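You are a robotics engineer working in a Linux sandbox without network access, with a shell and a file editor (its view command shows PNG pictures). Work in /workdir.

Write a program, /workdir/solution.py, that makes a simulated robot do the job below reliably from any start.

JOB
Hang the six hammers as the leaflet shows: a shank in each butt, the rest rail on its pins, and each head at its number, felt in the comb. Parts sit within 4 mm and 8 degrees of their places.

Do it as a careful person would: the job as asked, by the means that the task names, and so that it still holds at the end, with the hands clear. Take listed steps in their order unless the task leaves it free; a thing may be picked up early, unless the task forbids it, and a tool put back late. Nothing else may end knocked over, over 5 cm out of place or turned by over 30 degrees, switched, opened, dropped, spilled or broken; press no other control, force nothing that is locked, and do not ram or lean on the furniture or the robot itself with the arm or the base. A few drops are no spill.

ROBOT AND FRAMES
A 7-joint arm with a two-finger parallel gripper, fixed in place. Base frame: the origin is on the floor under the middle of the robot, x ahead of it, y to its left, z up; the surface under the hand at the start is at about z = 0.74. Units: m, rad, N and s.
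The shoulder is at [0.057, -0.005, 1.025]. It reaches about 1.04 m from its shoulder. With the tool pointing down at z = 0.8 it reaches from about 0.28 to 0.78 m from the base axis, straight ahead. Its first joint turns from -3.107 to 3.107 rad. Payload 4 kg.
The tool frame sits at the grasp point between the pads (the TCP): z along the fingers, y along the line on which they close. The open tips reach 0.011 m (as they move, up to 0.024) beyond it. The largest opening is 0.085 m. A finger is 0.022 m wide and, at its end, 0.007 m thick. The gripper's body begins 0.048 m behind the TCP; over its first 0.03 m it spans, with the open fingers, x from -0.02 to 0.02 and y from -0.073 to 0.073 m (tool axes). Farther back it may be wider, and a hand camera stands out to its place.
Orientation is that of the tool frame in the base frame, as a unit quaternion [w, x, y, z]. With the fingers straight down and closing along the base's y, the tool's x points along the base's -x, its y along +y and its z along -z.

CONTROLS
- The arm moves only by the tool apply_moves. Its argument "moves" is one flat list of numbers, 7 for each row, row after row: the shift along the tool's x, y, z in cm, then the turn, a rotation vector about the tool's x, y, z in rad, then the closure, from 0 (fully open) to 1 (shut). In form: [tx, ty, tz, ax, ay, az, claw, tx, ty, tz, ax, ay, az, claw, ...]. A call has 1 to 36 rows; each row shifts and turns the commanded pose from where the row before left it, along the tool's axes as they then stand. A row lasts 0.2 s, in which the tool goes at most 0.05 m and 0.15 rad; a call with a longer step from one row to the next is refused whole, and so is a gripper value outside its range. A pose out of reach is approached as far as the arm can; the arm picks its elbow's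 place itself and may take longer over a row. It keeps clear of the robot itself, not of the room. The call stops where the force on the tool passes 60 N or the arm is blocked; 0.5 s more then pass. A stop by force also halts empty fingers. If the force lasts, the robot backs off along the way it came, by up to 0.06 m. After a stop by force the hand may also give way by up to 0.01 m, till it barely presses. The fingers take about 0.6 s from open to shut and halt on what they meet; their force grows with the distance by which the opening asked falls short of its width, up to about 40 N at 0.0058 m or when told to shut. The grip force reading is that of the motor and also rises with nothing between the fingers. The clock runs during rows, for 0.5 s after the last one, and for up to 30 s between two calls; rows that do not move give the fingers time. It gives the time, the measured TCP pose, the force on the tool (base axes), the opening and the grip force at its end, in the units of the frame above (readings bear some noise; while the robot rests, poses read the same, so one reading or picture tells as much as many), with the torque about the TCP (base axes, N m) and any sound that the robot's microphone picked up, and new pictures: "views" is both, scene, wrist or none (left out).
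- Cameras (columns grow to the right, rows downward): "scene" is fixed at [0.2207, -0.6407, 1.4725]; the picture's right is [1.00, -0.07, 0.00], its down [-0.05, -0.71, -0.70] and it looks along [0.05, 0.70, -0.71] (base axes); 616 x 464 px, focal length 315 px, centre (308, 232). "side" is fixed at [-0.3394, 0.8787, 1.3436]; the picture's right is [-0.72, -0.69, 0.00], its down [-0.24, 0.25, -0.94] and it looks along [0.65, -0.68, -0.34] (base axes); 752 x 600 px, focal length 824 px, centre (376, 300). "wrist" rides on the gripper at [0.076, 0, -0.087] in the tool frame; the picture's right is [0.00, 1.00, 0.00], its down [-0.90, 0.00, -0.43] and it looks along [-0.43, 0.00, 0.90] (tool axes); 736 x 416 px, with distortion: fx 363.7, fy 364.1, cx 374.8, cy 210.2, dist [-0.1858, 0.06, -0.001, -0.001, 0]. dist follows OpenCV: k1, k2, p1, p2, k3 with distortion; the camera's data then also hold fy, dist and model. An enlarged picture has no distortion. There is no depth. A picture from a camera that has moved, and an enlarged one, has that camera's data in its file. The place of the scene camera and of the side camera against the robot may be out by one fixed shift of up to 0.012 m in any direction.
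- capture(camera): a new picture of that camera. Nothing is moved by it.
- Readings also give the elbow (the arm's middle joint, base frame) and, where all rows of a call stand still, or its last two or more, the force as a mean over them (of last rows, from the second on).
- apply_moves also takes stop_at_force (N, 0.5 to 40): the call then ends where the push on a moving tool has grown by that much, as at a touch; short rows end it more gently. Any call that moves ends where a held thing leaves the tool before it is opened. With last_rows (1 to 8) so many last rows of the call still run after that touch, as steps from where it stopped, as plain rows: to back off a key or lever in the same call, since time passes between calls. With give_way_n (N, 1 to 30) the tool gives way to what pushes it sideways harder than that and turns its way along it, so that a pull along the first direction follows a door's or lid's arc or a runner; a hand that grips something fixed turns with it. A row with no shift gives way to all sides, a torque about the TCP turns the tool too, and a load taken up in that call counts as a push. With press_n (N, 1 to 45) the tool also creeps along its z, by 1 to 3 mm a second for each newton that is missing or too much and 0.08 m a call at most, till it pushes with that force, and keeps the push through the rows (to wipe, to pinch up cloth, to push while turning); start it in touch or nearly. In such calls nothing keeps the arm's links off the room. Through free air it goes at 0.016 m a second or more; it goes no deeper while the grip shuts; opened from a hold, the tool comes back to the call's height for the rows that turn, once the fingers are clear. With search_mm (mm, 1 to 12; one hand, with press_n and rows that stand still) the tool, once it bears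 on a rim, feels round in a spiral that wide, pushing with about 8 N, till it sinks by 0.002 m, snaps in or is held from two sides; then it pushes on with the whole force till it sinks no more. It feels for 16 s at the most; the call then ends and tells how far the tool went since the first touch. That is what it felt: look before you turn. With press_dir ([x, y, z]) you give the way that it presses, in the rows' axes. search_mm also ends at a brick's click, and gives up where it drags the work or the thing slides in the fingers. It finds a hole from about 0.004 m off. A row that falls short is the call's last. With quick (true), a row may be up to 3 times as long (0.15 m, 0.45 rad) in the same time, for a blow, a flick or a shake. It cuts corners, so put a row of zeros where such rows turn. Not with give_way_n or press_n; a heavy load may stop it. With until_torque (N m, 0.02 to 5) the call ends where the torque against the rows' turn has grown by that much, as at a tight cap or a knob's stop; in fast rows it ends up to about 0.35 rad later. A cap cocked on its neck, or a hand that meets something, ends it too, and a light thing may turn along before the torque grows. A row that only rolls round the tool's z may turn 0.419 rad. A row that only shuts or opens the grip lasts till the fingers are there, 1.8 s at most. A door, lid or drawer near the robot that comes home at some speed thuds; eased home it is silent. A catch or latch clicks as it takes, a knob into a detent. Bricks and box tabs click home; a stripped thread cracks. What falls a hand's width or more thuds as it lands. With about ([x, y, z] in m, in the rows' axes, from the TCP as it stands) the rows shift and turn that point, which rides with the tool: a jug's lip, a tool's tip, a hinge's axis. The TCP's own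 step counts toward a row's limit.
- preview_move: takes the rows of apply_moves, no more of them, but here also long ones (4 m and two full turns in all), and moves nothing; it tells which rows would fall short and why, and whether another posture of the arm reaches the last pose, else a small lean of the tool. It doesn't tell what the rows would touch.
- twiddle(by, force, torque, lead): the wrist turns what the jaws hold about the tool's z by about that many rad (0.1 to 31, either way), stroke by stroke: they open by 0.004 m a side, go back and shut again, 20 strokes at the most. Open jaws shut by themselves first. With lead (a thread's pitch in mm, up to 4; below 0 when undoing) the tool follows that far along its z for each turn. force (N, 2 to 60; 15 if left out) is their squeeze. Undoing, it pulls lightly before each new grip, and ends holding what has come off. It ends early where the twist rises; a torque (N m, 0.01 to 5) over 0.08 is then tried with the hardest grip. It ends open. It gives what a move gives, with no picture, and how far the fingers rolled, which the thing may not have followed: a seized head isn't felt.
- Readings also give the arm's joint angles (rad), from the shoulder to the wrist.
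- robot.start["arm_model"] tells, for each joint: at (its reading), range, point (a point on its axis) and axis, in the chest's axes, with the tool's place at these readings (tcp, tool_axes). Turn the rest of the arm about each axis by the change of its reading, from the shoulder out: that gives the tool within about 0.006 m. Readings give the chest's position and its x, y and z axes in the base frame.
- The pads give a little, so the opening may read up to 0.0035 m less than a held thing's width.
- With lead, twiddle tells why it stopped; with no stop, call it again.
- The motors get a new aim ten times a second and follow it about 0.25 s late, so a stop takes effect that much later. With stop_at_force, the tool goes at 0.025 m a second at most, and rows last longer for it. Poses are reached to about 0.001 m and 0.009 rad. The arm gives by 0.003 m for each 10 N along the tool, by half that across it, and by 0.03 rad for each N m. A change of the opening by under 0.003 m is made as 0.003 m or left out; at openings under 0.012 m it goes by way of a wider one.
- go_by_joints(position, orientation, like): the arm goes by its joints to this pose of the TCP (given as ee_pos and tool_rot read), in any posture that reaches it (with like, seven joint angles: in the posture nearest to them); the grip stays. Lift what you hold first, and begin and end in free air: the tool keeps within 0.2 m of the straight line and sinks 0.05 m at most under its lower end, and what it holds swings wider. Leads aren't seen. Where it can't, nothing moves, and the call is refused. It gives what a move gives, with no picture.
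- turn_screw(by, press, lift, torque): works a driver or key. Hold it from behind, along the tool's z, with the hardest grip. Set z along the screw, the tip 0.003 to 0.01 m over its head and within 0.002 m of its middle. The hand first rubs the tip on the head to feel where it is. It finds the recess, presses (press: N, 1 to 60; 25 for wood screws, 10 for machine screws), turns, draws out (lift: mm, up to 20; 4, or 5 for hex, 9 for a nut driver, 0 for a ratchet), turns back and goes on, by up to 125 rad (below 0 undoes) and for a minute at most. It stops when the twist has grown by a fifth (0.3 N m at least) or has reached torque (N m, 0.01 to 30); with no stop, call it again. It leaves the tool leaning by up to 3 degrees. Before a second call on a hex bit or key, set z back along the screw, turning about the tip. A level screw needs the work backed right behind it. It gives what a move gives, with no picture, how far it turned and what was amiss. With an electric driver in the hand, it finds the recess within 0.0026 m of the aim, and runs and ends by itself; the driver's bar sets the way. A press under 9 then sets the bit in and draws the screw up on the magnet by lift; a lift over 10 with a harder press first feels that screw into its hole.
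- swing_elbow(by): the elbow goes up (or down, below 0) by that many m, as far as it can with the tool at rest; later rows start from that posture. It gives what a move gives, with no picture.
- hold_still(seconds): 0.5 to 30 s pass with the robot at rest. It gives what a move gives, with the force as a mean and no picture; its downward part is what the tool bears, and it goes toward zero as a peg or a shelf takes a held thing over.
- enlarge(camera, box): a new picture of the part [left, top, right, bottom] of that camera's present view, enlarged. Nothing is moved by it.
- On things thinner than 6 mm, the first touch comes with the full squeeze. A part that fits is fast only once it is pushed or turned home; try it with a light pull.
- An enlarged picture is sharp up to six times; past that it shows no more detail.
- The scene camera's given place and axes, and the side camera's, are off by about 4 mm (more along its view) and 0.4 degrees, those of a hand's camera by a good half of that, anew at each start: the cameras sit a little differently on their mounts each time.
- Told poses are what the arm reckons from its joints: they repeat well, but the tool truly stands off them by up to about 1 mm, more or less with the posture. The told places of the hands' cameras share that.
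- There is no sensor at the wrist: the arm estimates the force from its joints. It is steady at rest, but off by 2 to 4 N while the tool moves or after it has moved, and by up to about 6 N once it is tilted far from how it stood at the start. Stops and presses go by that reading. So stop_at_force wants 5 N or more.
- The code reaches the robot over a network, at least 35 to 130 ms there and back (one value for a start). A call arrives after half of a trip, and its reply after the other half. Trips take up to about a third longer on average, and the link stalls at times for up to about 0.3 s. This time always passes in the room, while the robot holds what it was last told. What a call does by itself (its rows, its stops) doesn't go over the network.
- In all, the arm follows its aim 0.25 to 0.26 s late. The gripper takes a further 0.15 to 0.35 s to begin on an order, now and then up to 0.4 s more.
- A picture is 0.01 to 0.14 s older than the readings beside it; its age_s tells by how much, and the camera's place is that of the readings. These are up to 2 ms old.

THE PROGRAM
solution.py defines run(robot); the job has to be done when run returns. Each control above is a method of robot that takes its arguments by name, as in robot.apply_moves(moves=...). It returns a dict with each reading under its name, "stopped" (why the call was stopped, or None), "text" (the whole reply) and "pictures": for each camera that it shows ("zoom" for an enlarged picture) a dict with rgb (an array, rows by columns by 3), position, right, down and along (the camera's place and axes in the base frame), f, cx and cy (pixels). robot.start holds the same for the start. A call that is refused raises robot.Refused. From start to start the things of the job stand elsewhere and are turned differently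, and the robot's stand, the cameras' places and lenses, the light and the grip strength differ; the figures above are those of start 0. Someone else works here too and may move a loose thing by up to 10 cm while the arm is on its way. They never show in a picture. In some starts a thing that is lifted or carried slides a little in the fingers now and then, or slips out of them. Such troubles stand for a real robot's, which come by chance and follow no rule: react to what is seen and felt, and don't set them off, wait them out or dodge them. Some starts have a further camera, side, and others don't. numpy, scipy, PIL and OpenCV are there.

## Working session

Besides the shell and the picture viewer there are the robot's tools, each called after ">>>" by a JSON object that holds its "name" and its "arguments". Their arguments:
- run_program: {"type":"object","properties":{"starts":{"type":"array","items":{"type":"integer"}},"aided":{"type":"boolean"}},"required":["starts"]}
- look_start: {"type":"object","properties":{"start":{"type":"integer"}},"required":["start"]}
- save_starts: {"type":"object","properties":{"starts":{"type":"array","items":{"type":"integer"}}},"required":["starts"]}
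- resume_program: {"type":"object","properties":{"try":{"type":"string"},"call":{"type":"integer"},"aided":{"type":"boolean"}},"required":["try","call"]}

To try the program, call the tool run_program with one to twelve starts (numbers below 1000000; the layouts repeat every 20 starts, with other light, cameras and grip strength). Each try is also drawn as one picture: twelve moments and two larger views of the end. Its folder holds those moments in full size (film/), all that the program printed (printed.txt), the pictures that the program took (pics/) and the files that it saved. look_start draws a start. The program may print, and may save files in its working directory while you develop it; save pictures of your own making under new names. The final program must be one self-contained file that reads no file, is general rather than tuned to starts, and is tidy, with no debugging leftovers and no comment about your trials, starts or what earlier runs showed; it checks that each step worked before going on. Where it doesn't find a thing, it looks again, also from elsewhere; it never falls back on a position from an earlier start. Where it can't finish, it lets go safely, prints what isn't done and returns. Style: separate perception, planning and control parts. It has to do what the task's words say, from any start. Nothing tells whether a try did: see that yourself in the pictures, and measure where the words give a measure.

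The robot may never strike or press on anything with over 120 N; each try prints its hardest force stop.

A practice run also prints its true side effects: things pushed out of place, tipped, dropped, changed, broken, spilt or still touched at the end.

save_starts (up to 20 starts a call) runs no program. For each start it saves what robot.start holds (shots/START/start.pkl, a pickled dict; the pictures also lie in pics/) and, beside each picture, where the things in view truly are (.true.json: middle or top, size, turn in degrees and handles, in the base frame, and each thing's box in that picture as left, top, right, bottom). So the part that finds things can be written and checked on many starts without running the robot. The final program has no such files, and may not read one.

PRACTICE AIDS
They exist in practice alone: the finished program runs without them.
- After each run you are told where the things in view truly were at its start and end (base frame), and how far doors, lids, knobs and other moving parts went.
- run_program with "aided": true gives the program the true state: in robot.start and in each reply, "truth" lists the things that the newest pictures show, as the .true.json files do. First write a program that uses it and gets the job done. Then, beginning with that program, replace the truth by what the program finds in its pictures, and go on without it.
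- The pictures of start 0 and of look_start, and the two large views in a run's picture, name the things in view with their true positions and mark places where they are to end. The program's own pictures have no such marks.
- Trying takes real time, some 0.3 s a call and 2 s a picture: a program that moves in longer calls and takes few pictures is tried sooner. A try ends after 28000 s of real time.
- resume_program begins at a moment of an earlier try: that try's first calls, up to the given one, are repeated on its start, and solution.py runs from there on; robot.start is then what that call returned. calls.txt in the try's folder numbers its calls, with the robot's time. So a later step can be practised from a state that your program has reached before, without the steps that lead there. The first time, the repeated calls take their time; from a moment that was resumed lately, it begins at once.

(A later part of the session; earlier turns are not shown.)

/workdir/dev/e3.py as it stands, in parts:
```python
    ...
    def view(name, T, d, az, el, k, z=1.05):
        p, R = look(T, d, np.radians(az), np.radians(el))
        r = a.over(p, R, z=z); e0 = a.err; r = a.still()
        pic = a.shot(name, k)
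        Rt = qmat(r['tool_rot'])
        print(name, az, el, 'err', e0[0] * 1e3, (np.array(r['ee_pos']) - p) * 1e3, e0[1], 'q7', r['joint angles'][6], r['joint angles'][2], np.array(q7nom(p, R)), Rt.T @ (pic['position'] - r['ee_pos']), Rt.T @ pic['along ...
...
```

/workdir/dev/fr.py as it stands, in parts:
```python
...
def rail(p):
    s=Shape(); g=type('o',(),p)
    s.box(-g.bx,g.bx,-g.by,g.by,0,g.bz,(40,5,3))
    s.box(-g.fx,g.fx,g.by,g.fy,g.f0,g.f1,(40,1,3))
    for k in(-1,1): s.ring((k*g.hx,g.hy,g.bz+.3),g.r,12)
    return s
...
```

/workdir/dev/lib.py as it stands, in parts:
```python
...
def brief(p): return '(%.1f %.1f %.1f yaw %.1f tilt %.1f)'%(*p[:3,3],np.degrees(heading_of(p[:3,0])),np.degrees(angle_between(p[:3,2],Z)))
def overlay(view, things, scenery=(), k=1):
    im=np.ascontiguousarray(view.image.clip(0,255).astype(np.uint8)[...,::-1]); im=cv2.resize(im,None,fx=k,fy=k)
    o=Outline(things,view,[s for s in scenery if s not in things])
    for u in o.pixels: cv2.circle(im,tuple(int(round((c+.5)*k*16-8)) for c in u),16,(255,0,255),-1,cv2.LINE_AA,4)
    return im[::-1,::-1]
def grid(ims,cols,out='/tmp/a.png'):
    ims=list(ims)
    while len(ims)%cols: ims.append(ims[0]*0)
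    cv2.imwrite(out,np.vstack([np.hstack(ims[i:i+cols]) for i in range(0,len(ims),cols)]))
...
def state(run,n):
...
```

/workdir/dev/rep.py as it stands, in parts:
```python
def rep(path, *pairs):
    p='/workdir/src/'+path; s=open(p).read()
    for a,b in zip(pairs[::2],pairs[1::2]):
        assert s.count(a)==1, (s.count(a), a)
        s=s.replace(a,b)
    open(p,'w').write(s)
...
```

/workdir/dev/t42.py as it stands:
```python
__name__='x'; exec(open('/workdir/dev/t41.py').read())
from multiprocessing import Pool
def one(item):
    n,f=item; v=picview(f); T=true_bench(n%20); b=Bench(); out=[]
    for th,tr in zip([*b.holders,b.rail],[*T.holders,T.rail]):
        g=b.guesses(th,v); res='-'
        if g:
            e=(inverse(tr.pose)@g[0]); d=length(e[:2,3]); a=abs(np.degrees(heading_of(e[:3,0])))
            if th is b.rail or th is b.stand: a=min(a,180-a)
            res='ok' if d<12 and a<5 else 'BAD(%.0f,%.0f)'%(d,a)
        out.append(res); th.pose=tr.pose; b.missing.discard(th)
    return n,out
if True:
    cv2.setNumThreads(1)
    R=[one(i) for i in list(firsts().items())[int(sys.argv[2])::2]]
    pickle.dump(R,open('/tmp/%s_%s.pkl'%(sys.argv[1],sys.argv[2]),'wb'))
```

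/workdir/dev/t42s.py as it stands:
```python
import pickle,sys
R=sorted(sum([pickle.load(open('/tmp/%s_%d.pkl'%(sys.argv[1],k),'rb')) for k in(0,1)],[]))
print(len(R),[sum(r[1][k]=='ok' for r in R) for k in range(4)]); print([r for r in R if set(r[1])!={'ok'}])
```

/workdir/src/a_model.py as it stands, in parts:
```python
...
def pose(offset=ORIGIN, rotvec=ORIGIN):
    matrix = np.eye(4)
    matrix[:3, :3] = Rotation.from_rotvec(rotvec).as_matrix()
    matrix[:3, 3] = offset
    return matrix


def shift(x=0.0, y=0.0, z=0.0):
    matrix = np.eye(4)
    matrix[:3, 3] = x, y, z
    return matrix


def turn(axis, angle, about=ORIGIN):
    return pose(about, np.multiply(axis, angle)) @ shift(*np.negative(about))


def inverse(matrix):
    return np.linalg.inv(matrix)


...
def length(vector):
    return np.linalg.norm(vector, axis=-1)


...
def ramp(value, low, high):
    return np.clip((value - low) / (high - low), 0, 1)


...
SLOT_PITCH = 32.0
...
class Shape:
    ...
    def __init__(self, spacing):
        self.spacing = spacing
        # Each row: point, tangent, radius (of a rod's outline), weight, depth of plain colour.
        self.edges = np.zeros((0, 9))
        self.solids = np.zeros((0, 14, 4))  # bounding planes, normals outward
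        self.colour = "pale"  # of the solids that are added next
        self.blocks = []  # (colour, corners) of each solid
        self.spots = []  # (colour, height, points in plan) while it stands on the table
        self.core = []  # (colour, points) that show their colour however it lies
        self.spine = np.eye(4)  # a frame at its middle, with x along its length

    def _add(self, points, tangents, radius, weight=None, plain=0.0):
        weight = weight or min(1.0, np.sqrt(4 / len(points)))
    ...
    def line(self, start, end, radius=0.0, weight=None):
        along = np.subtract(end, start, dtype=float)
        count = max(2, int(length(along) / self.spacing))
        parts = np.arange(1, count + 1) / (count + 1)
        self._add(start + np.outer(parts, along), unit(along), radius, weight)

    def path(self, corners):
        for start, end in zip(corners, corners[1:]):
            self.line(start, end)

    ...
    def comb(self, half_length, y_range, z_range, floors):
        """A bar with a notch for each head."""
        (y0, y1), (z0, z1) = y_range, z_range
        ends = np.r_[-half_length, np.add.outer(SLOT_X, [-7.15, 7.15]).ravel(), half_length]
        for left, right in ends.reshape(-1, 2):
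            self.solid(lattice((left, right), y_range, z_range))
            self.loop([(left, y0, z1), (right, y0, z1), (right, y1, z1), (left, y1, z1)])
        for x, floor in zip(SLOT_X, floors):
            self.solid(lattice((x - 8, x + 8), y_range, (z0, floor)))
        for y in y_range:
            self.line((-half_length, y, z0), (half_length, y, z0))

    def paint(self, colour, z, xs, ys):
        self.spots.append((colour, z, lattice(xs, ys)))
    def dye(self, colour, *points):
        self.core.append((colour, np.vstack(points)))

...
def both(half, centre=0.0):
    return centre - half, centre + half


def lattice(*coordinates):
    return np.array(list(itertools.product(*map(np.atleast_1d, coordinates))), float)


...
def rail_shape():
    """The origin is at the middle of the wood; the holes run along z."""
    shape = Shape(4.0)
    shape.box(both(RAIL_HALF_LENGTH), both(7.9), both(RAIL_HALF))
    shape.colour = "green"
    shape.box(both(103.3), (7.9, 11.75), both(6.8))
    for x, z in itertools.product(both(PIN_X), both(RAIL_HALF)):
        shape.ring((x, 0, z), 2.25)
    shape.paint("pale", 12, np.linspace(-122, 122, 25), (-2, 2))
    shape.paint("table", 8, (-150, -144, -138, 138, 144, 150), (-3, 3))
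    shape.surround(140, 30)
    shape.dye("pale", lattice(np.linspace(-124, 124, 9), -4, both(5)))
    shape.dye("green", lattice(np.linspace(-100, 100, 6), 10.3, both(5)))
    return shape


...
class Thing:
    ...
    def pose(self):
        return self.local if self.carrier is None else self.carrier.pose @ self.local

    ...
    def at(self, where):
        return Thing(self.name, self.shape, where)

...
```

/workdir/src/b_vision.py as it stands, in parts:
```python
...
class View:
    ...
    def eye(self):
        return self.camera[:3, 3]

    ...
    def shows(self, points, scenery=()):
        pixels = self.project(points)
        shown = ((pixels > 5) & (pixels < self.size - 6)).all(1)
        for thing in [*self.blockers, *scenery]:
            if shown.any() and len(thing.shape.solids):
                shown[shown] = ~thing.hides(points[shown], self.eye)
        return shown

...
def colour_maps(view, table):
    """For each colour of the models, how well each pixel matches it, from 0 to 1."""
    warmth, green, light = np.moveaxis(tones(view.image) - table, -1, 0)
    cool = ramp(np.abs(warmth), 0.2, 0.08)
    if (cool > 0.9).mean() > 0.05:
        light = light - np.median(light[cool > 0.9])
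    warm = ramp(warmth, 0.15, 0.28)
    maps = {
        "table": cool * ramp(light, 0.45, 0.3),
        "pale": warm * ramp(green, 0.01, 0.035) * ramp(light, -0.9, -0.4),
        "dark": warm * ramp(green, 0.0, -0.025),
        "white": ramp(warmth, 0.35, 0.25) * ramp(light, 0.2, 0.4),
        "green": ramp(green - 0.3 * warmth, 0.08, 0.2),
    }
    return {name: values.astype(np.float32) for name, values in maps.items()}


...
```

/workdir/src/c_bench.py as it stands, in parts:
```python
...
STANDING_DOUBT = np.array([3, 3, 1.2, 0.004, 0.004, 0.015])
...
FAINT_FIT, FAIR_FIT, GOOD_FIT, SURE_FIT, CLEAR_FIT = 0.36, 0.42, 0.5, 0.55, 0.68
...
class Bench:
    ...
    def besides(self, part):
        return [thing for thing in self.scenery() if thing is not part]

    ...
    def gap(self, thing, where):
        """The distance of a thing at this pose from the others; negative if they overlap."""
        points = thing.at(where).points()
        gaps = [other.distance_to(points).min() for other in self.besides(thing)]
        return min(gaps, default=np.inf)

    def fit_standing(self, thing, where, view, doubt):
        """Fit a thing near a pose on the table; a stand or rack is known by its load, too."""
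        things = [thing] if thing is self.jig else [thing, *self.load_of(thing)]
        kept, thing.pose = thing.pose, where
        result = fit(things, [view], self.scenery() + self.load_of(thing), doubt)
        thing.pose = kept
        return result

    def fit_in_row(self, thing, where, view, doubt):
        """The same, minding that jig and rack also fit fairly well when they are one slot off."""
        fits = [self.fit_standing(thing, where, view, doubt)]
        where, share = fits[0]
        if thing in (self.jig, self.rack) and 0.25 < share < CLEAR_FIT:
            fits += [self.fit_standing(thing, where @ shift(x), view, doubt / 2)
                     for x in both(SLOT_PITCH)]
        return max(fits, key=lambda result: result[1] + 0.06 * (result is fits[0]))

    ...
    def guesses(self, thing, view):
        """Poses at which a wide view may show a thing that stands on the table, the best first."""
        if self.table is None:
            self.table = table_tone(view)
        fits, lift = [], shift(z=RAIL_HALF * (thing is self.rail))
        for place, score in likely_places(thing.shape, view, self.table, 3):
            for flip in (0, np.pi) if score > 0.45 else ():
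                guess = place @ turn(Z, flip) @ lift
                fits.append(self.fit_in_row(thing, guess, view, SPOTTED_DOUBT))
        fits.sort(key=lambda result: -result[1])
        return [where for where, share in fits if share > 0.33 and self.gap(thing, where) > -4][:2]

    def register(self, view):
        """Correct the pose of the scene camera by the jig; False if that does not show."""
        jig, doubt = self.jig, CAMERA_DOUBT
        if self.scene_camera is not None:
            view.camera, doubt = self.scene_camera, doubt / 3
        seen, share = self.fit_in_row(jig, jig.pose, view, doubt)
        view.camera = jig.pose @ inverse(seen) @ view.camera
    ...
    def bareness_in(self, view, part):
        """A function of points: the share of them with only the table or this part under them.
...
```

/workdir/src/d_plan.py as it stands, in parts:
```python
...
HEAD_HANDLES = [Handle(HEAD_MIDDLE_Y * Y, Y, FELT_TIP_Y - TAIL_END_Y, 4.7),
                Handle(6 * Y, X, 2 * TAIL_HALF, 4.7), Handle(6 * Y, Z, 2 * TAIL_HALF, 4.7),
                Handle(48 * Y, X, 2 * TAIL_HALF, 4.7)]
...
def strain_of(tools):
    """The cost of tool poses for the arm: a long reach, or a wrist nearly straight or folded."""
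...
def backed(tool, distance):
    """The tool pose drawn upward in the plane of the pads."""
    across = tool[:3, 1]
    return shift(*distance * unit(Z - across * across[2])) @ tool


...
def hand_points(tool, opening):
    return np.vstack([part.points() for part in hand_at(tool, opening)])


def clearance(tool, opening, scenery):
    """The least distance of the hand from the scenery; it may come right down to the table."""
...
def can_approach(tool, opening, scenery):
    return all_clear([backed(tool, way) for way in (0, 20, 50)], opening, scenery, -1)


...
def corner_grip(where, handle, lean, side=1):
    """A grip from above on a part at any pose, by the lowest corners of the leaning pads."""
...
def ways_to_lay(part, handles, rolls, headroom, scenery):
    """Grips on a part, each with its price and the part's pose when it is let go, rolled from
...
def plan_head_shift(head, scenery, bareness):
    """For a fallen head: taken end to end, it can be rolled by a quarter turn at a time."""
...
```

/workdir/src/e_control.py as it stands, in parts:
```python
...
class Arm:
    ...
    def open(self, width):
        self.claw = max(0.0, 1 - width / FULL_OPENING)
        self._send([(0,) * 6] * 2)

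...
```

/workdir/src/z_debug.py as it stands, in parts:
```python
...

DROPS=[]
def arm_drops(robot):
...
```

```bash
cd /workdir; cat > /tmp/ed.py <<'E'
exec(open('/workdir/dev/rep.py').read())
rep('src/b_vision.py','''    warm = ramp(warmth, 0.15, 0.28)
    maps = {
        "table": cool * ramp(light, 0.45, 0.3),
        "pale": warm * ramp(green, 0.01, 0.035) * ramp(light, -0.9, -0.4),
        "dark": warm * ramp(green, 0.0, -0.025),
        "white": ramp(warmth, 0.35, 0.25) * ramp(light, 0.2, 0.4),
''','''    warm = ramp(warmth, 0.15, 0.28)
    glare = ramp(view.image[..., 1], 238, 250)  # so bright that the tint is lost
    maps = {
        "table": cool * ramp(light, 0.45, 0.3) * (1 - glare),
        "pale": np.maximum(warm * ramp(green, 0.01, 0.035) * ramp(light, -0.9, -0.4), glare),
        "dark": warm * ramp(green, 0.0, -0.025),
        "white": ramp(warmth, 0.35, 0.25) * np.maximum(ramp(light, 0.2, 0.4), glare),
''')
rep('src/c_bench.py','''        fits.sort(key=lambda result: -result[1])
        return [where for where, share in fits if share > 0.33 and self.gap(thing, where) > -4][:2]
''','''        fits.sort(key=lambda result: -result[1])

        def plausible(where):
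            points = thing.at(where).points()
            in_sight = view.shows(points, self.besides(thing)).sum()
            return self.gap(thing, where) > -4 and in_sight > 0.6 * view.shows(points).sum()

        return [where for where, share in fits if share > 0.33 and plausible(where)][:2]
''')
E
cat dev/rep.py; python /tmp/ed.py; diff -r src src_v29 | grep -c '^[<>]'; export OMP_NUM_THREADS=1 OPENBLAS_NUM_THREADS=1; (python dev/t42.py new 0 & python dev/t42.py new 1; wait); sed -i "s/print(\[r for r in R if set(r\[1\])!={'ok'}\])/print([r for r in R if any(x!='ok' and not x.startswith('BAD(1') for x in r[1]) and r[0]%20!=3])/" dev/t42s.py; python dev/t42s.py new
```

```text
def rep(path, *pairs):
    p='/workdir/src/'+path; s=open(p).read()
    for a,b in zip(pairs[::2],pairs[1::2]):
        assert s.count(a)==1, (s.count(a), a)
        s=s.replace(a,b)
    open(p,'w').write(s)
def cut(path, a, b, new):
    p='/workdir/src/'+path; s=open(p).read(); i=s.index(a); j=s.index(b,i) if b else len(s)
    open(p,'w').write(s[:i]+new+s[j:])
0
98 [92, 73, 67, 93]
[(213, ['-', 'ok', 'ok', 'ok']), (305, ['ok', 'ok', 'ok', 'BAD(329,28)']), (307, ['ok', 'BAD(1602,71)', 'BAD(1574,82)', '-']), (407, ['BAD(34,0)', 'BAD(1600,70)', 'BAD(1573,82)', 'ok']), (507, ['BAD(32,0)', 'BAD(1603,71)', 'BAD(1574,82)', 'ok']), (615, ['ok', 'ok', '-', 'ok']), (619, ['-', 'ok', 'BAD(1575,96)', 'ok']), (817, ['-', 'ok', 'ok', '-']), (906, ['ok', 'ok', 'ok', '-']), (917, ['-', 'ok', 'ok', '-'])]Traceback (most recent call last):
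  File "/tmp/ed.py", line 2, in <module>
    rep('src/b_vision.py','''    warm = ramp(warmth, 0.15, 0.28)
    ~~~^^^^^^^^^^^^^^^^^^^^^^^^^^^^^^^^^^^^^^^^^^^^^^^^^^^^^^^^^
        maps = {
        ^^^^^^^^
    ...<10 lines>...
            "white": ramp(warmth, 0.35, 0.25) * np.maximum(ramp(light, 0.2, 0.4), glare),
            ^^^^^^^^^^^^^^^^^^^^^^^^^^^^^^^^^^^^^^^^^^^^^^^^^^^^^^^^^^^^^^^^^^^^^^^^^^^^^
    ''')
    ^^^^
  File "<string>", line 2, in rep
FileNotFoundError: [Errno 2] No such file or directory: '/workdir/src/src/b_vision.py'
```

```bash
cd /workdir; sed -i "s#rep('src/#rep('#" /tmp/ed.py; python /tmp/ed.py && { diff -r src src_v29 | grep -c '^[<>]'; export OMP_NUM_THREADS=1 OPENBLAS_NUM_THREADS=1; (python dev/t42.py new 0 & python dev/t42.py new 1; wait); python dev/t42s.py new; }
```

```text
15
98 [93, 73, 67, 97]
[(213, ['-', 'ok', 'ok', 'ok']), (307, ['ok', 'BAD(1602,71)', 'BAD(1574,82)', '-']), (407, ['BAD(34,0)', 'BAD(1600,70)', 'BAD(1573,82)', 'ok']), (507, ['BAD(32,0)', 'BAD(1603,71)', 'BAD(1574,82)', 'ok']), (615, ['ok', 'ok', '-', 'ok']), (619, ['-', 'ok', 'BAD(1575,96)', 'ok']), (917, ['-', 'ok', 'ok', 'ok'])]
```

```bash
cd /workdir; cat > dev/t43.py <<'E'
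exec(open('/workdir/dev/lib.py').read())
import re,os
cases=[]
for d in sorted(glob.glob('/workdir/runs/*_start*')):
    if int(os.path.basename(d)[:3])<26 or not os.path.exists(d+'/log.txt'): continue
    log=open(d+'/log.txt').read()
    for m in re.finditer(r'^PIC (\d+) f=363 .*\n   fit e rail q=(\S+) .*\n(?!!!)',log,re.M):
        if os.path.exists('%s/v%03d.pkl'%(d,int(m.group(1)))): cases.append((os.path.basename(d),int(m.group(1)),float(m.group(2))))
print(len(cases))
res=collections.defaultdict(list)
for run,n,q in cases[::2]+[('043_start917',k,0) for k in(80,81,92,93)]:
    b,hand,held,w,s,T=state(run,n)
    if held is not None or b.rail.carrier is not None or b.rail.pose[2,3]>752 or b.rail in b.missing: continue
    opts=[b.fit_standing(b.rail,b.rail.pose@turn(Z,f),w,STANDING_DOUBT) for f in(0,np.pi)]
    ref,q0=max(opts,key=lambda r:r[1]); close=w.eye[2]<950
    if q==0:
        print(run,n,'%.2f'%q0,[(k,(inverse(ref)@r[0])[0,3].round(1),round(r[1],2)) for k in(1,3,4,5) for r in [b.fit_standing(b.rail,ref,w,STANDING_DOUBT*(k,1,1,1,1,1))]]); continue
    if q0<.6: continue
    for off in (0,-20,12):
        for k in (1,4):
            p,qq=b.fit_standing(b.rail,ref@shift(off),w,STANDING_DOUBT*(k,1,1,1,1,1)); res[close,off,k].append(abs((inverse(ref)@p)[0,3]))
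for key in sorted(res): e=np.array(res[key]); print(key,len(e),'>3mm:',(e>3).sum(),'max %.1f'%e.max())
E
time python dev/t43.py
```

```text
121
043_start917 80 0.56 [(1, np.float64(-0.1), 0.57), (3, np.float64(-0.2), 0.57), (4, np.float64(-0.1), 0.57), (5, np.float64(-0.1), 0.57)]
043_start917 81 0.58 [(1, np.float64(-0.3), 0.58), (3, np.float64(-0.3), 0.58), (4, np.float64(-0.3), 0.59), (5, np.float64(8.7), 0.61)]
043_start917 92 0.52 [(1, np.float64(3.4), 0.53), (3, np.float64(18.5), 0.71), (4, np.float64(18.5), 0.71), (5, np.float64(18.5), 0.71)]
043_start917 93 0.59 [(1, np.float64(-0.3), 0.59), (3, np.float64(13.4), 0.8), (4, np.float64(13.5), 0.8), (5, np.float64(13.9), 0.79)]
(np.False_, -20, 1) 44 >3mm: 44 max 25.0
(np.False_, -20, 4) 44 >3mm: 16 max 48.5
(np.False_, 0, 1) 44 >3mm: 0 max 0.2
(np.False_, 0, 4) 44 >3mm: 0 max 0.2
(np.False_, 12, 1) 44 >3mm: 44 max 15.0
(np.False_, 12, 4) 44 >3mm: 2 max 15.1
(np.True_, -20, 1) 7 >3mm: 7 max 22.3
(np.True_, -20, 4) 7 >3mm: 5 max 22.5
(np.True_, 0, 1) 7 >3mm: 0 max 0.6
(np.True_, 0, 4) 7 >3mm: 1 max 5.4
(np.True_, 12, 1) 7 >3mm: 7 max 12.0
(np.True_, 12, 4) 7 >3mm: 4 max 11.6
real	0m36.408s
user	1m8.135s
sys	0m2.550s
```

```bash
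cd /workdir; cat > /tmp/ed.py <<'E'
exec(open('/workdir/dev/rep.py').read())
rep('c_bench.py','''        """The same, minding that jig and rack also fit fairly well when they are one slot off."""
''','''        """The same, minding that some things also fit fairly well farther along their length."""
''','''        if thing in (self.jig, self.rack) and 0.25 < share < CLEAR_FIT:
            fits += [self.fit_standing(thing, where @ shift(x), view, doubt / 2)
                     for x in both(SLOT_PITCH)]
''','''        if 0.25 < share < CLEAR_FIT:
            fits += [self.fit_standing(thing, where @ shift(x), view, doubt / 2)
                     for x in thing.shape.echoes]
''')
rep('a_model.py','''        self.spine = np.eye(4)  # a frame at its middle, with x along its length
''','''        self.spine = np.eye(4)  # a frame at its middle, with x along its length
        self.echoes = ()  # shifts along x that leave most of its edges on edges
''','''        for y in y_range:
            self.line((-half_length, y, z0), (half_length, y, z0))
''','''        for y in y_range:
            self.line((-half_length, y, z0), (half_length, y, z0))
        self.echoes = both(SLOT_PITCH)
''','''    shape.dye("green", lattice(np.linspace(-100, 100, 6), 10.3, both(5)))
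''','''    shape.dye("green", lattice(np.linspace(-100, 100, 6), 10.3, both(5)))
    shape.echoes = np.outer((-1, 1), range(6, 31, 6)).ravel()
''')
E
python /tmp/ed.py; python - <<'E'
s=open('/workdir/dev/t43.py').read()
s=s.replace("for k in(1,3,4,5) for r in [b.fit_standing(b.rail,ref,w,STANDING_DOUBT*(k,1,1,1,1,1))]","for k in(1,) for r in [b.fit_in_row(b.rail,ref,w,STANDING_DOUBT)]").replace("for k in (1,4):","for k in (1,):").replace("p,qq=b.fit_standing(b.rail,ref@shift(off),w,STANDING_DOUBT*(k,1,1,1,1,1))","p,qq=b.fit_in_row(b.rail,ref@shift(off),w,STANDING_DOUBT)")
open('/workdir/dev/t43.py','w').write(s)
E
time python dev/t43.py
```

```text
121
043_start917 80 0.56 [(1, np.float64(24.2), 0.7)]
043_start917 81 0.58 [(1, np.float64(23.6), 0.81)]
043_start917 92 0.52 [(1, np.float64(18.4), 0.71)]
043_start917 93 0.59 [(1, np.float64(14.6), 0.8)]
(np.False_, -20, 1) 44 >3mm: 3 max 22.1
(np.False_, 0, 1) 44 >3mm: 0 max 0.2
(np.False_, 12, 1) 44 >3mm: 3 max 12.4
(np.True_, -20, 1) 7 >3mm: 3 max 22.3
(np.True_, 0, 1) 7 >3mm: 0 max 0.6
(np.True_, 12, 1) 7 >3mm: 4 max 12.0
real	1m31.235s
user	2m55.646s
sys	0m4.862s
```

```bash
cd /workdir; sed -i "s/^DROPS=\[\]/DROPS=['shank','head']/" src/z_debug.py; dev/build.sh; sed -i "s/^DROPS=.*/DROPS=[]/" src/z_debug.py; grep -n "^DROPS" solution.py src/z_debug.py
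```

```text
2240 solution.py
solution.py:2227:DROPS=['shank','head']
src/z_debug.py:94:DROPS=[]
```

>>> {"name": "run_program", "arguments": {"starts": [917,817,906,110], "aided": true}}

```text
start 917: the program ran to its end; ended at 730 s after 453 calls; force stops 0; side effects: none; picture: runs/044_start917/film.png
truly, at the start (base frame, m): hammer jig middle [0.741, -0.114, 0.828], turned -84.0 degrees; hammer shank middle [0.6, 0.149, 0.802], turned -84.0 degrees; felt hammer head middle [0.558, -0.142, 0.779], turned -87.0 degrees; hammer shank middle [0.647, 0.154, 0.802], turned -84.0 degrees; felt hammer head middle [0.564, -0.27, 0.779], turned -87.0 degrees; hammer shank middle [0.604, 0.11, 0.802], turned -84.0 degrees; felt hammer head middle [0.561, -0.206, 0.779], turned -87.0 degrees; hammer shank middle [0.651, 0.114, 0.802], turned -84.0 degrees; felt hammer head middle [0.557, -0.11, 0.779], turned -87.0 degrees; hammer shank middle [0.608, 0.07, 0.802], turned -84.0 degrees; felt hammer head middle [0.563, -0.238, 0.779], turned -87.0 degrees; hammer shank middle [0.655, 0.075, 0.802], turned -84.0 degrees; felt hammer head middle [0.56, -0.174, 0.779], turned -87.0 degrees; hammer rest rail middle [0.747, -0.386, 0.748], turned 19.0 degrees; shank stand middle [0.627, 0.112, 0.755], turned -84.0 degrees; wing nut middle [0.647, 0.376, 0.749], turned -90.0 degrees
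truly, at the end (base frame, m): hammer jig middle [0.741, -0.114, 0.828], turned -84.0 degrees; hammer shank middle [0.734, -0.099, 0.866], turned -99.0 degrees; felt hammer head middle [0.754, -0.032, 0.917], turned -84.0 degrees; hammer shank middle [0.745, -0.194, 0.867], turned -114.0 degrees; felt hammer head middle [0.757, -0.064, 0.917], turned -84.0 degrees; hammer shank middle [0.731, -0.067, 0.866], turned -99.0 degrees; felt hammer head middle [0.76, -0.096, 0.917], turned -84.0 degrees; hammer shank middle [0.741, -0.162, 0.866], turned -108.0 degrees; felt hammer head middle [0.765, -0.128, 0.917], turned -84.0 degrees; hammer shank middle [0.727, -0.035, 0.866], turned -95.0 degrees; felt hammer head middle [0.767, -0.159, 0.917], turned -84.0 degrees; hammer shank middle [0.738, -0.131, 0.867], turned -97.0 degrees; felt hammer head middle [0.772, -0.192, 0.917], turned -84.0 degrees; hammer rest rail middle [0.722, -0.116, 0.866], turned -84.0 degrees; head rack middle [0.556, -0.191, 0.761], turned -87.0 degrees; leaflet middle [1.022, -0.149, 0.873], turned -92.0 degrees
drops {'shank 4': 0.01, 'head 6': 0.8}
t=528 pic 82 call 358 setback: head 6 slipped out of the fingers
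end t=730 pics 110 calls 453

start 817: the program ran to its end; ended at 944 s after 487 calls; force stops 0; side effects: none; picture: runs/044_start817/film.png
truly, at the start (base frame, m): hammer jig middle [0.741, -0.114, 0.828], turned -84.0 degrees; hammer shank middle [0.6, 0.149, 0.802], turned -84.0 degrees; felt hammer head middle [0.558, -0.142, 0.779], turned -87.0 degrees; hammer shank middle [0.647, 0.154, 0.802], turned -84.0 degrees; felt hammer head middle [0.564, -0.27, 0.779], turned -87.0 degrees; hammer shank middle [0.604, 0.11, 0.802], turned -84.0 degrees; felt hammer head middle [0.561, -0.206, 0.779], turned -87.0 degrees; hammer shank middle [0.651, 0.114, 0.802], turned -84.0 degrees; felt hammer head middle [0.557, -0.11, 0.779], turned -87.0 degrees; hammer shank middle [0.608, 0.07, 0.802], turned -84.0 degrees; felt hammer head middle [0.563, -0.238, 0.779], turned -87.0 degrees; hammer shank middle [0.655, 0.075, 0.802], turned -84.0 degrees; felt hammer head middle [0.56, -0.174, 0.779], turned -87.0 degrees; hammer rest rail middle [0.747, -0.386, 0.748], turned 19.0 degrees; wing nut middle [0.647, 0.376, 0.749], turned -90.0 degrees; shank stand middle [0.627, 0.112, 0.755], turned -84.0 degrees
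truly, at the end (base frame, m): hammer jig middle [0.741, -0.114, 0.828], turned -84.0 degrees; hammer shank middle [0.734, -0.099, 0.866], turned -105.0 degrees; felt hammer head middle [0.754, -0.032, 0.917], turned -84.0 degrees; hammer shank middle [0.744, -0.194, 0.866], turned -173.0 degrees; felt hammer head middle [0.756, -0.064, 0.917], turned -84.0 degrees; hammer shank middle [0.73, -0.067, 0.867], turned -101.0 degrees; felt hammer head middle [0.76, -0.096, 0.917], turned -84.0 degrees; hammer shank middle [0.741, -0.163, 0.866], turned -106.0 degrees; felt hammer head middle [0.537, 0.002, 0.75], turned 60.0 degrees; hammer shank middle [0.727, -0.035, 0.866], turned -95.0 degrees; felt hammer head middle [0.563, -0.238, 0.779], turned -87.0 degrees; hammer shank middle [0.737, -0.131, 0.866], turned -102.0 degrees; felt hammer head middle [0.56, -0.175, 0.779], turned -87.0 degrees; hammer rest rail middle [0.722, -0.116, 0.866], turned -84.0 degrees
drops {'shank 6': 0.66, 'head 4': 0.74}
t=222 pic 40 call 154 setback: shank 6 slipped out of the fingers
t=657 pic 93 call 384 setback: head 4 slipped out of the fingers
t=732 pic 105 call 416 setback: something is in the hand's way
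t=913 pic 128 call 485 setback: cannot get at head 4
Stopped: cannot get at head 4. Not hung: head 4, head 5, head 6.
end t=944 pics 128 calls 486

start 906: the program ran to its end; ended at 848 s after 337 calls; force stops 0; side effects: none; picture: runs/044_start906/film.png
truly, at the start (base frame, m): hammer jig middle [0.776, 0.105, 0.828], turned 84.0 degrees; hammer shank middle [0.522, 0.332, 0.802], turned -73.0 degrees; felt hammer head middle [0.557, 0.122, 0.779], turned -68.0 degrees; hammer shank middle [0.568, 0.346, 0.802], turned -73.0 degrees; felt hammer head middle [0.605, 0.004, 0.779], turned -68.0 degrees; hammer shank middle [0.534, 0.293, 0.802], turned -73.0 degrees; felt hammer head middle [0.581, 0.063, 0.779], turned -68.0 degrees; hammer shank middle [0.58, 0.307, 0.802], turned -73.0 degrees; felt hammer head middle [0.545, 0.152, 0.779], turned -68.0 degrees; hammer shank middle [0.546, 0.255, 0.802], turned -73.0 degrees; felt hammer head middle [0.593, 0.034, 0.779], turned -68.0 degrees; hammer shank middle [0.592, 0.269, 0.802], turned -73.0 degrees; felt hammer head middle [0.569, 0.093, 0.779], turned -68.0 degrees; hammer rest rail middle [0.744, -0.208, 0.748], turned -118.0 degrees; shank stand middle [0.557, 0.3, 0.755], turned -73.0 degrees; head rack middle [0.571, 0.077, 0.761], turned -68.0 degrees
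truly, at the end (base frame, m): hammer jig middle [0.776, 0.105, 0.828], turned 84.0 degrees; hammer shank middle [0.779, 0.088, 0.867], turned -103.0 degrees; felt hammer head middle [0.557, 0.122, 0.779], turned -68.0 degrees; hammer shank middle [0.568, 0.346, 0.802], turned -73.0 degrees; felt hammer head middle [0.605, 0.004, 0.779], turned -68.0 degrees; hammer shank middle [0.776, 0.056, 0.866], turned -101.0 degrees; felt hammer head middle [0.581, 0.063, 0.779], turned -68.0 degrees; hammer shank middle [0.58, 0.307, 0.802], turned -73.0 degrees; felt hammer head middle [0.545, 0.152, 0.779], turned -68.0 degrees; hammer shank middle [0.773, 0.025, 0.866], turned -99.0 degrees; felt hammer head middle [0.593, 0.034, 0.779], turned -68.0 degrees; hammer shank middle [0.756, 0.139, 0.874], turned -82.0 degrees; felt hammer head middle [0.569, 0.093, 0.779], turned -68.0 degrees; hammer rest rail middle [0.744, -0.208, 0.748], turned -118.0 degrees
drops {'shank 4': 0.91, 'head 5': 0.31}
t=137 pic 26 call 96 setback: shank 4 slipped out of the fingers
t=834 pic 111 call 335 setback: cannot find shank 4
Stopped: cannot find shank 4. Not hung: shank 4, shank 5, shank 6, the rail, head 1, head 2, head 3, head 4, head 5, head 6.
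end t=848 pics 111 calls 337

start 110: the program ran to its end; ended at 908 s after 519 calls; force stops 0; side effects: none; picture: runs/044_start110/film.png
truly, at the start (base frame, m): hammer jig middle [0.729, 0.008, 0.828], turned 115.0 degrees; hammer shank middle [0.445, 0.172, 0.802], turned -85.0 degrees; felt hammer head middle [0.517, -0.02, 0.779], turned -82.0 degrees; hammer shank middle [0.492, 0.177, 0.802], turned -85.0 degrees; felt hammer head middle [0.534, -0.147, 0.779], turned -82.0 degrees; hammer shank middle [0.448, 0.132, 0.802], turned -85.0 degrees; felt hammer head middle [0.525, -0.083, 0.779], turned -82.0 degrees; hammer shank middle [0.496, 0.137, 0.802], turned -85.0 degrees; felt hammer head middle [0.512, 0.012, 0.779], turned -82.0 degrees; hammer shank middle [0.452, 0.093, 0.802], turned -85.0 degrees; felt hammer head middle [0.53, -0.115, 0.779], turned -82.0 degrees; hammer shank middle [0.5, 0.097, 0.802], turned -85.0 degrees; felt hammer head middle [0.521, -0.052, 0.779], turned -82.0 degrees; hammer rest rail middle [0.652, -0.28, 0.748], turned -160.0 degrees; head rack middle [0.519, -0.068, 0.761], turned -82.0 degrees
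truly, at the end (base frame, m): hammer jig middle [0.729, 0.008, 0.828], turned 115.0 degrees; hammer shank middle [0.739, -0.004, 0.866], turned -110.0 degrees; felt hammer head middle [0.743, -0.073, 0.917], turned 115.0 degrees; hammer shank middle [0.699, 0.083, 0.867], turned -100.0 degrees; felt hammer head middle [0.729, -0.044, 0.917], turned 115.0 degrees; hammer shank middle [0.753, -0.033, 0.866], turned -106.0 degrees; felt hammer head middle [0.715, -0.015, 0.917], turned 115.0 degrees; hammer shank middle [0.713, 0.054, 0.866], turned -131.0 degrees; felt hammer head middle [0.702, 0.014, 0.917], turned 115.0 degrees; hammer shank middle [0.767, -0.062, 0.866], turned -105.0 degrees; felt hammer head middle [0.688, 0.042, 0.917], turned 115.0 degrees; hammer shank middle [0.726, 0.025, 0.866], turned -95.0 degrees; felt hammer head middle [0.675, 0.072, 0.917], turned 115.0 degrees; hammer rest rail middle [0.746, 0.017, 0.866], turned 115.0 degrees; leaflet middle [0.977, -0.062, 0.873], turned -89.0 degrees; head rack middle [0.519, -0.067, 0.761], turned -82.0 degrees
drops {'shank 5': 0.46, 'head 4': 0.43}
t=170 pic 33 call 129 setback: shank 5 slipped out of the fingers
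t=497 pic 79 call 325 setback: head 4 slipped out of the fingers
end t=908 pics 130 calls 519
```

```bash
cd /workdir; awk '/^PIC 93 /,0' runs/044_start817/log.txt | grep -v "^  mv [0-9]*   " | grep -v "fit he jig\|fit  stand\|fit d rack" | cut -c1-165 | head -120
```

```text
PIC 93 f=511 t=643 call 375
   fit head 4 q=0.81 [ 0.  -0.1  0.1] [ 0.7 -0.2 -0. ] 1
  mv 9 g [ 533.1 -111.2  790. ] F [ 0.3 -0.3  1.5] op 17.7 S469 e0.2 q -0.06 0.71 0.28 1.79 -0.36 0.62 -2.53   
  mv 2 g [ 531.6 -111.5  789.4] F [ 0.  -0.7  1.3] op 17.7 S467 e0.2 q -0.05 0.70 0.28 1.80 -0.35 0.61 -2.53   
  mv 6 g [ 531.3 -110.8  811.2] F [-1.1 -1.4  0.2] op 10.5 S470 e0.2 q -0.04 0.67 0.31 1.79 -0.34 0.66 -2.55 held@jig [ -26.7 -209.1   61.6] [ 0.5 -0.4 -2.9]  
== place_head head 4
DROP head 4 [ 637.  -117.7 1014.7]
!! SETBACK head 4 slipped out of the fingers
== search head 4
== find 
PIC 94 f=363 t=662 call 388
PIC 95 f=645 t=662 call 389
   fit    jig q=0.69 [ 0.3 -0.3 -0.3] [ 0. -0.  0.] 1
PIC 96 f=1035 t=662 call 390
PIC 97 f=1062 t=662 call 391
PIC 98 f=363 t=665 call 393
PIC 99 f=363 t=676 call 396
PIC 100 f=363 t=679 call 398
   loose head 4 q=0.69 [ -4.8   6.5 -10.9] [  12.4 -134.8  -19.8] 3
     colour 0.38 at [ 608.9 -104.3  763.2] tilt 148
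   loose head 4 q=0.40 [-7.9  4.1  2.2] [ -17.6 -176.7   -0.6] 3
     colour 0.36 at [ 614.9 -100.8  775.7] tilt 80
PIC 101 f=989 t=695 call 401
PIC 102 f=1160 t=698 call 403
PIC 103 f=972 t=700 call 405
   loose head 4 q=0.69 [0.3 1.4 0.5] [  -0.4 -177.7    0.6] 3
     colour 0.56 at [ 609.9 -103.6  762.3] tilt 33
   PINNED True
   TRUE-est [ 1.  -2.1  0.1] tilt 147 est 147.4
== fetch_head head 4
== shift_part head 4 
PIC 104 f=363 t=711 call 408
  mv 5 g [ 593.3 -119.8  825. ] F [-0.2  0.   0.4] op 24.1 S582 e0.4 q -0.09 0.88 0.49 1.35 -0.62 1.19 0.83   
PIC 105 f=363 t=726 call 412
   fit head 4 q=0.84 [ 0.8 -2.4 -1. ] [-0.   0.   0.1] 1
  mv 9 g [ 591.3 -113.9  798.1] F [-1.3 -0.4  2.3] op 24.5 S574 e0.3 q -0.09 0.91 0.47 1.38 -0.64 1.13 0.85  stopped in row 9: the force on the tool  
!! SETBACK something is in the hand's way
== search head 4
== find 
PIC 106 f=363 t=741 call 420
PIC 107 f=646 t=741 call 421
   fit    jig q=0.68 [ 0.4 -0.2 -0.1] [-0.   0.  -0.1] 1
PIC 108 f=1028 t=741 call 422
PIC 109 f=1046 t=741 call 423
PIC 110 f=363 t=752 call 426
PIC 111 f=363 t=755 call 428
PIC 112 f=363 t=757 call 430
   loose head 4 q=0.63 [-1.9  2.7  4.6] [ -3.7 -12.    2.8] 3
     colour 0.41 at [ 609.4 -105.4  759.8] tilt 154
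PIC 113 f=1070 t=767 call 432
PIC 114 f=1200 t=778 call 435
PIC 115 f=1006 t=780 call 437
   loose head 4 q=0.78 [ 0.6 -0.5 -1.1] [-0.3  0.8 -0.3] 3
     colour 0.52 at [ 609.4 -104.8  761.2] tilt 154
   PINNED True
   TRUE-est [ 1.  -1.2  0.3] tilt 154 est 154.4
== fetch_head head 4
== shift_part head 4 
PIC 116 f=363 t=791 call 440
  mv 5 g [ 629.4 -103.8  804.9] F [-1.3 -1.4  0.6] op 24.1 S590 e0.8 q 0.25 1.05 0.96 1.32 -0.89 1.24 -2.21   
PIC 117 f=363 t=804 call 444
   fit head 4 q=0.88 [ 0.7 -0.5 -0.6] [-0.  -0.  -0.1] 1
  mv 9 g [ 627.7 -101.3  768.5] F [0.6 0.2 0.8] op 24.1 S583 e0.8 q 0.24 1.09 0.93 1.35 -0.93 1.18 -2.20   
  mv 2 g [ 628.8 -101.4  768.5] F [0.  0.  0.5] op 24.1 S584 e0.8 q 0.25 1.09 0.93 1.35 -0.93 1.17 -2.19   
  mv 5 g [ 643.5 -101.1  773.7] F [-1.3 -0.3  1.2] op 10.5 S598 e0.8 q 0.24 1.11 0.93 1.28 -0.92 1.21 -2.23 held@jig [ -22.9 -139.    37.3] [   4.5 -173.8   39.4]  
  mv 6 g [ 644.1 -101.4  794. ] F [ 0.2 -0.4  1. ] op 10.5 S601 e0.8 q 0.24 1.08 0.94 1.26 -0.89 1.24 -2.25 held@jig [ -22.4 -138.4   57.5] [   4.6 -174.    39.3]  
== lay_down  24.4
  mv 5 g [551.4  -6.4 781.6] F [ 0.2 -1.   0.4] op 10.5 S382 e0.2 q 0.44 0.70 0.40 2.09 0.55 0.04 1.91 held@jig [-153.  -209.9   26.6] [ -55.4 -171.1    0.3]  
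  mv 9 g [551.4  -6.4 767.5] F [-0.7  0.5  0.9] op 10.5 S382 e0.3 q 0.46 0.74 0.43 2.10 0.54 -0.00 1.89 held@jig [-153.4 -209.7   12.5] [ -56.1 -170.8    0.2]  
== let_go  24.4 35
  mv 9 g [551.2  -6.8 802.1] F [-1. -1.  1.] op 24.5 S383 e0.2 q 0.43 0.65 0.38 2.09 0.56 0.10 1.91   
== search head 4
== find 
PIC 118 f=363 t=840 call 461
PIC 119 f=645 t=840 call 462
   fit    jig q=0.70 [-0.8  1.2  0.7] [ 0.2  0.1 -0. ] 1
PIC 120 f=1030 t=840 call 463
PIC 121 f=1055 t=840 call 464
PIC 122 f=363 t=851 call 467
PIC 123 f=363 t=858 call 471
PIC 124 f=363 t=868 call 474
   loose head 4 q=0.76 [ 0.2 -1.1  6.2] [-4.8 -0.  -0.3] 3
     colour 0.84 at [538.    1.9 747.8] tilt 175
   loose head 4 q=0.76 [ 0.8  0.3 -3.5] [  0.2 174.9  -3.1] 3
     colour 0.84 at [538.    1.9 747.9] tilt 175
   loose head 4 q=0.57 [ 4.1  1.4 15.2] [-8.8  5.6  3.8] 3
     colour 0.84 at [535.7   3.1 759. ] tilt 155
   loose head 4 q=0.49 [-1.4 -1.3 -4.3] [  -3.3 -175.5   -8.5] 3
     colour 0.40 at [ 709.2 -133.2  887. ] tilt 114
PIC 125 f=961 t=886 call 477
PIC 126 f=990 t=889 call 479
PIC 127 f=1047 t=901 call 482
   loose head 4 q=0.73 [-0.5  0.6  0.1] [-1.  -0.8  0.2] 3
     colour 0.92 at [538.2   1.1 748.2] tilt 174
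   PINNED True
   TRUE-est [ 0.2 -1.4 -0.7] tilt 174 est 174.1
== fetch_head head 4
== shift_part head 4 
PIC 128 f=363 t=913 call 485
!! SETBACK cannot get at head 4
```

```bash
cd /workdir; cat > dev/t44.py <<'E'
exec(open('/workdir/dev/lib.py').read())
b,hand,held,w,s,T=state('044_start817',128)
h=[x for x in b.heads if x.name=='head 4'][0]; sc=b.besides(h); bare=b.bareness_in(w,h)
print(brief(h.pose))
for hd in HEAD_HANDLES:
  for lean in (-55,-45,0,45,55):
    for side in(-1,1):
        g=corner_grip(h.pose,hd,lean,side); t=h.pose@g.tool
        if hd is HEAD_HANDLES[0]: print(lean,side,'op %.0f strain %.1f approach %s clear %.1f'%(g.opening,strain_of([t,backed(t,30)]),can_approach(t,g.opening,sc),clearance(t,g.opening,sc)), [ (x.name,round(clearance(t,g.opening,[x]),1)) for x in sc if clearance(t,g.opening,[x])<3], 'low %.1f'%(hand_points(t,g.opening)[:,2].min()-740))
for rolls in((0,),(-90,90,180)):
    print(rolls,[(round(p,1)) for p,g,r in ways_to_lay(h,HEAD_HANDLES,rolls,-.5,sc)])
print(plan_head_shift(h,sc,bare) is not None, plan_head_shift(h,sc,lambda *_,unseen:1.0) is not None)
m=colour_maps(w,b.table)
grid([overlay(w,[h],sc),(np.dstack([m['table']]*3)*255).astype(np.uint8)[::-1,::-1]],2)
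E
python dev/t44.py; sed -n '/^def corner_grip/,/^def plan_standing/p;/^def can_approach/,+10p;/^def has_room/,+10p;/^def strain_of/,+22p' src/d_plan.py | head -130
```

```text
(515.4 14.3 746.8 yaw 59.9 tilt 174.1)
-55 -1 op 85 strain 0.0 approach True clear 2.9 [('head rack', np.float64(2.9))] low 1.7
-55 1 op 85 strain 0.0 approach False clear -13.9 [('shank stand', np.float64(-13.9))] low 1.7
-45 -1 op 85 strain 0.0 approach True clear 6.1 [] low 2.1
-45 1 op 85 strain 0.0 approach True clear 2.1 [('shank stand', np.float64(2.1))] low 2.1
0 -1 op 85 strain 0.0 approach True clear 6.7 [] low 2.7
0 1 op 85 strain 0.0 approach True clear 6.7 [] low 2.7
45 -1 op 85 strain 0.0 approach False clear -13.3 [('shank stand', np.float64(-13.3))] low 2.1
45 1 op 85 strain 0.0 approach True clear 6.1 [] low 2.1
55 -1 op 85 strain 0.0 approach False clear -13.5 [('jig', np.float64(-12.0)), ('shank stand', np.float64(-13.5)), ('head rack', np.float64(-12.0)), ('the rail', np.float64(-12.0)), ('shank 4', np.float64(-12.0)), ('shank 5', np.float64(-12.0)), ('shank 6', np.float64(-12.0)), ('shank 1', np.float64(-12.0)), ('shank 2', np.float64(-12.0)), ('shank 3', np.float64(-12.0)), ('head 1', np.float64(-12.0)), ('head 6', np.float64(-12.0)), ('head 3', np.float64(-12.0)), ('head 5', np.float64(-12.0)), ('head 2', np.float64(-12.0))] low -16.0
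55 1 op 85 strain 0.0 approach False clear -12.0 [('jig', np.float64(-12.0)), ('shank stand', np.float64(-12.0)), ('head rack', np.float64(-12.0)), ('the rail', np.float64(-12.0)), ('shank 4', np.float64(-12.0)), ('shank 5', np.float64(-12.0)), ('shank 6', np.float64(-12.0)), ('shank 1', np.float64(-12.0)), ('shank 2', np.float64(-12.0)), ('shank 3', np.float64(-12.0)), ('head 1', np.float64(-12.0)), ('head 6', np.float64(-12.0)), ('head 3', np.float64(-12.0)), ('head 5', np.float64(-12.0)), ('head 2', np.float64(-12.0))] low -16.0
(0,) []
(-90, 90, 180) [np.float64(193.8), np.float64(367.8), np.float64(195.7), np.float64(366.4), np.float64(198.2), np.float64(366.3), np.float64(364.3), np.float64(364.3), np.float64(362.2), np.float64(362.2), np.float64(360.8), np.float64(360.8), np.float64(195.7), np.float64(366.4), np.float64(382.4), np.float64(366.0), np.float64(365.2), np.float64(363.9), np.float64(363.2), np.float64(361.8), np.float64(361.8), np.float64(382.4), np.float64(381.4), np.float64(369.9), np.float64(366.1), np.float64(365.3), np.float64(364.0), np.float64(363.2), np.float64(361.9), np.float64(361.9), np.float64(369.9)]
False True
def strain_of(tools):
    """The cost of tool poses for the arm: a long reach, or a wrist nearly straight or folded."""
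    spans = [stretch(tool) for tool in tools]
    if not LEAST_REACH < min(spans) <= max(spans) <= FULL_REACH:
        return np.inf
    if max(lean_of(tool) for tool in tools) > GREATEST_LEAN:
        return np.inf
    bends = [abs(np.arccos(forearm(tool)[2]) / DEGREE - 62) for tool in tools]
    excess = max(0.0, max(spans) - EASY_REACH, LEAST_REACH + 45 - min(spans))
    return 0.5 * excess + 0.4 * max(0.0, max(bends) - 45)


def elbow_swing(tool, elbow):
    """How far the elbow is swung aside from its highest place."""
    outward = unit(wrist_offset(tool))
    return angle_between(np.cross(outward, elbow - SHOULDER), np.cross(outward, Z))


def neutral(tool):
    """A tool pose near this one at which the upper arm is upright and the wrist almost straight."""
    facing = turn(Z, np.clip(heading_of(wrist_offset(tool)), -0.5, 0.5))
    wrist = SHOULDER + UPPER_ARM * Z + mapped(facing @ turn(Y, 0.55), FOREARM * X)
    goal = shift(*wrist) @ facing @ turn(Y, 0.7 + np.pi / 2) @ shift(z=WRIST_TO_TOOL)
def can_approach(tool, opening, scenery):
    return all_clear([backed(tool, way) for way in (0, 20, 50)], opening, scenery, -1)


def cheapest(options, cost, acceptable):
    """The option of least finite cost among the acceptable ones, or None."""
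    options = list(options)
    ranked = sorted((cost(option), index) for index, option in enumerate(options))
    return next((options[index] for price, index in ranked
                 if np.isfinite(price) and acceptable(options[index])), None)

def has_room(bareness, part, tool, opening):
    """Whether the table is seen to be bare round a part, and nothing unknown is under the hand."""
    around = part.points()[::5, None] + 25 * np.array([ORIGIN, X, -X, Y, -Y])
    return (bareness(around.reshape(-1, 3), unseen=False) >= 0.98
            and bareness(low_points(tool, opening), unseen=True) > 0.9)


def plan_sidestep(tool, width, scenery, bareness):
    """The shift of the wide open hand to the barer side that leaves a part just between the
    fingers; or None."""
    steps = [shift(y=way) for way in both((FULL_OPENING - width) / 2 - 6)]
def corner_grip(where, handle, lean, side=1):
    """A grip from above on a part at any pose, by the lowest corners of the leaning pads."""
    across = side * handle.across
    up = unit(where[2, :3] - across * (across @ where[2, :3]))
    frame = np.eye(4)
    frame[:3] = np.column_stack([across, np.cross(up, across), up, handle.point - handle.bite * up])
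    tool = frame @ pinch(ORIGIN, lean, fingertip_depth(handle.width))
    return Grip(tool @ shift(-np.sign(lean) * PAD_HALF_WIDTH), handle.width,
                min(handle.width + 14, FULL_OPENING))


def plan_standing_shank(standing, seat, scenery):
```

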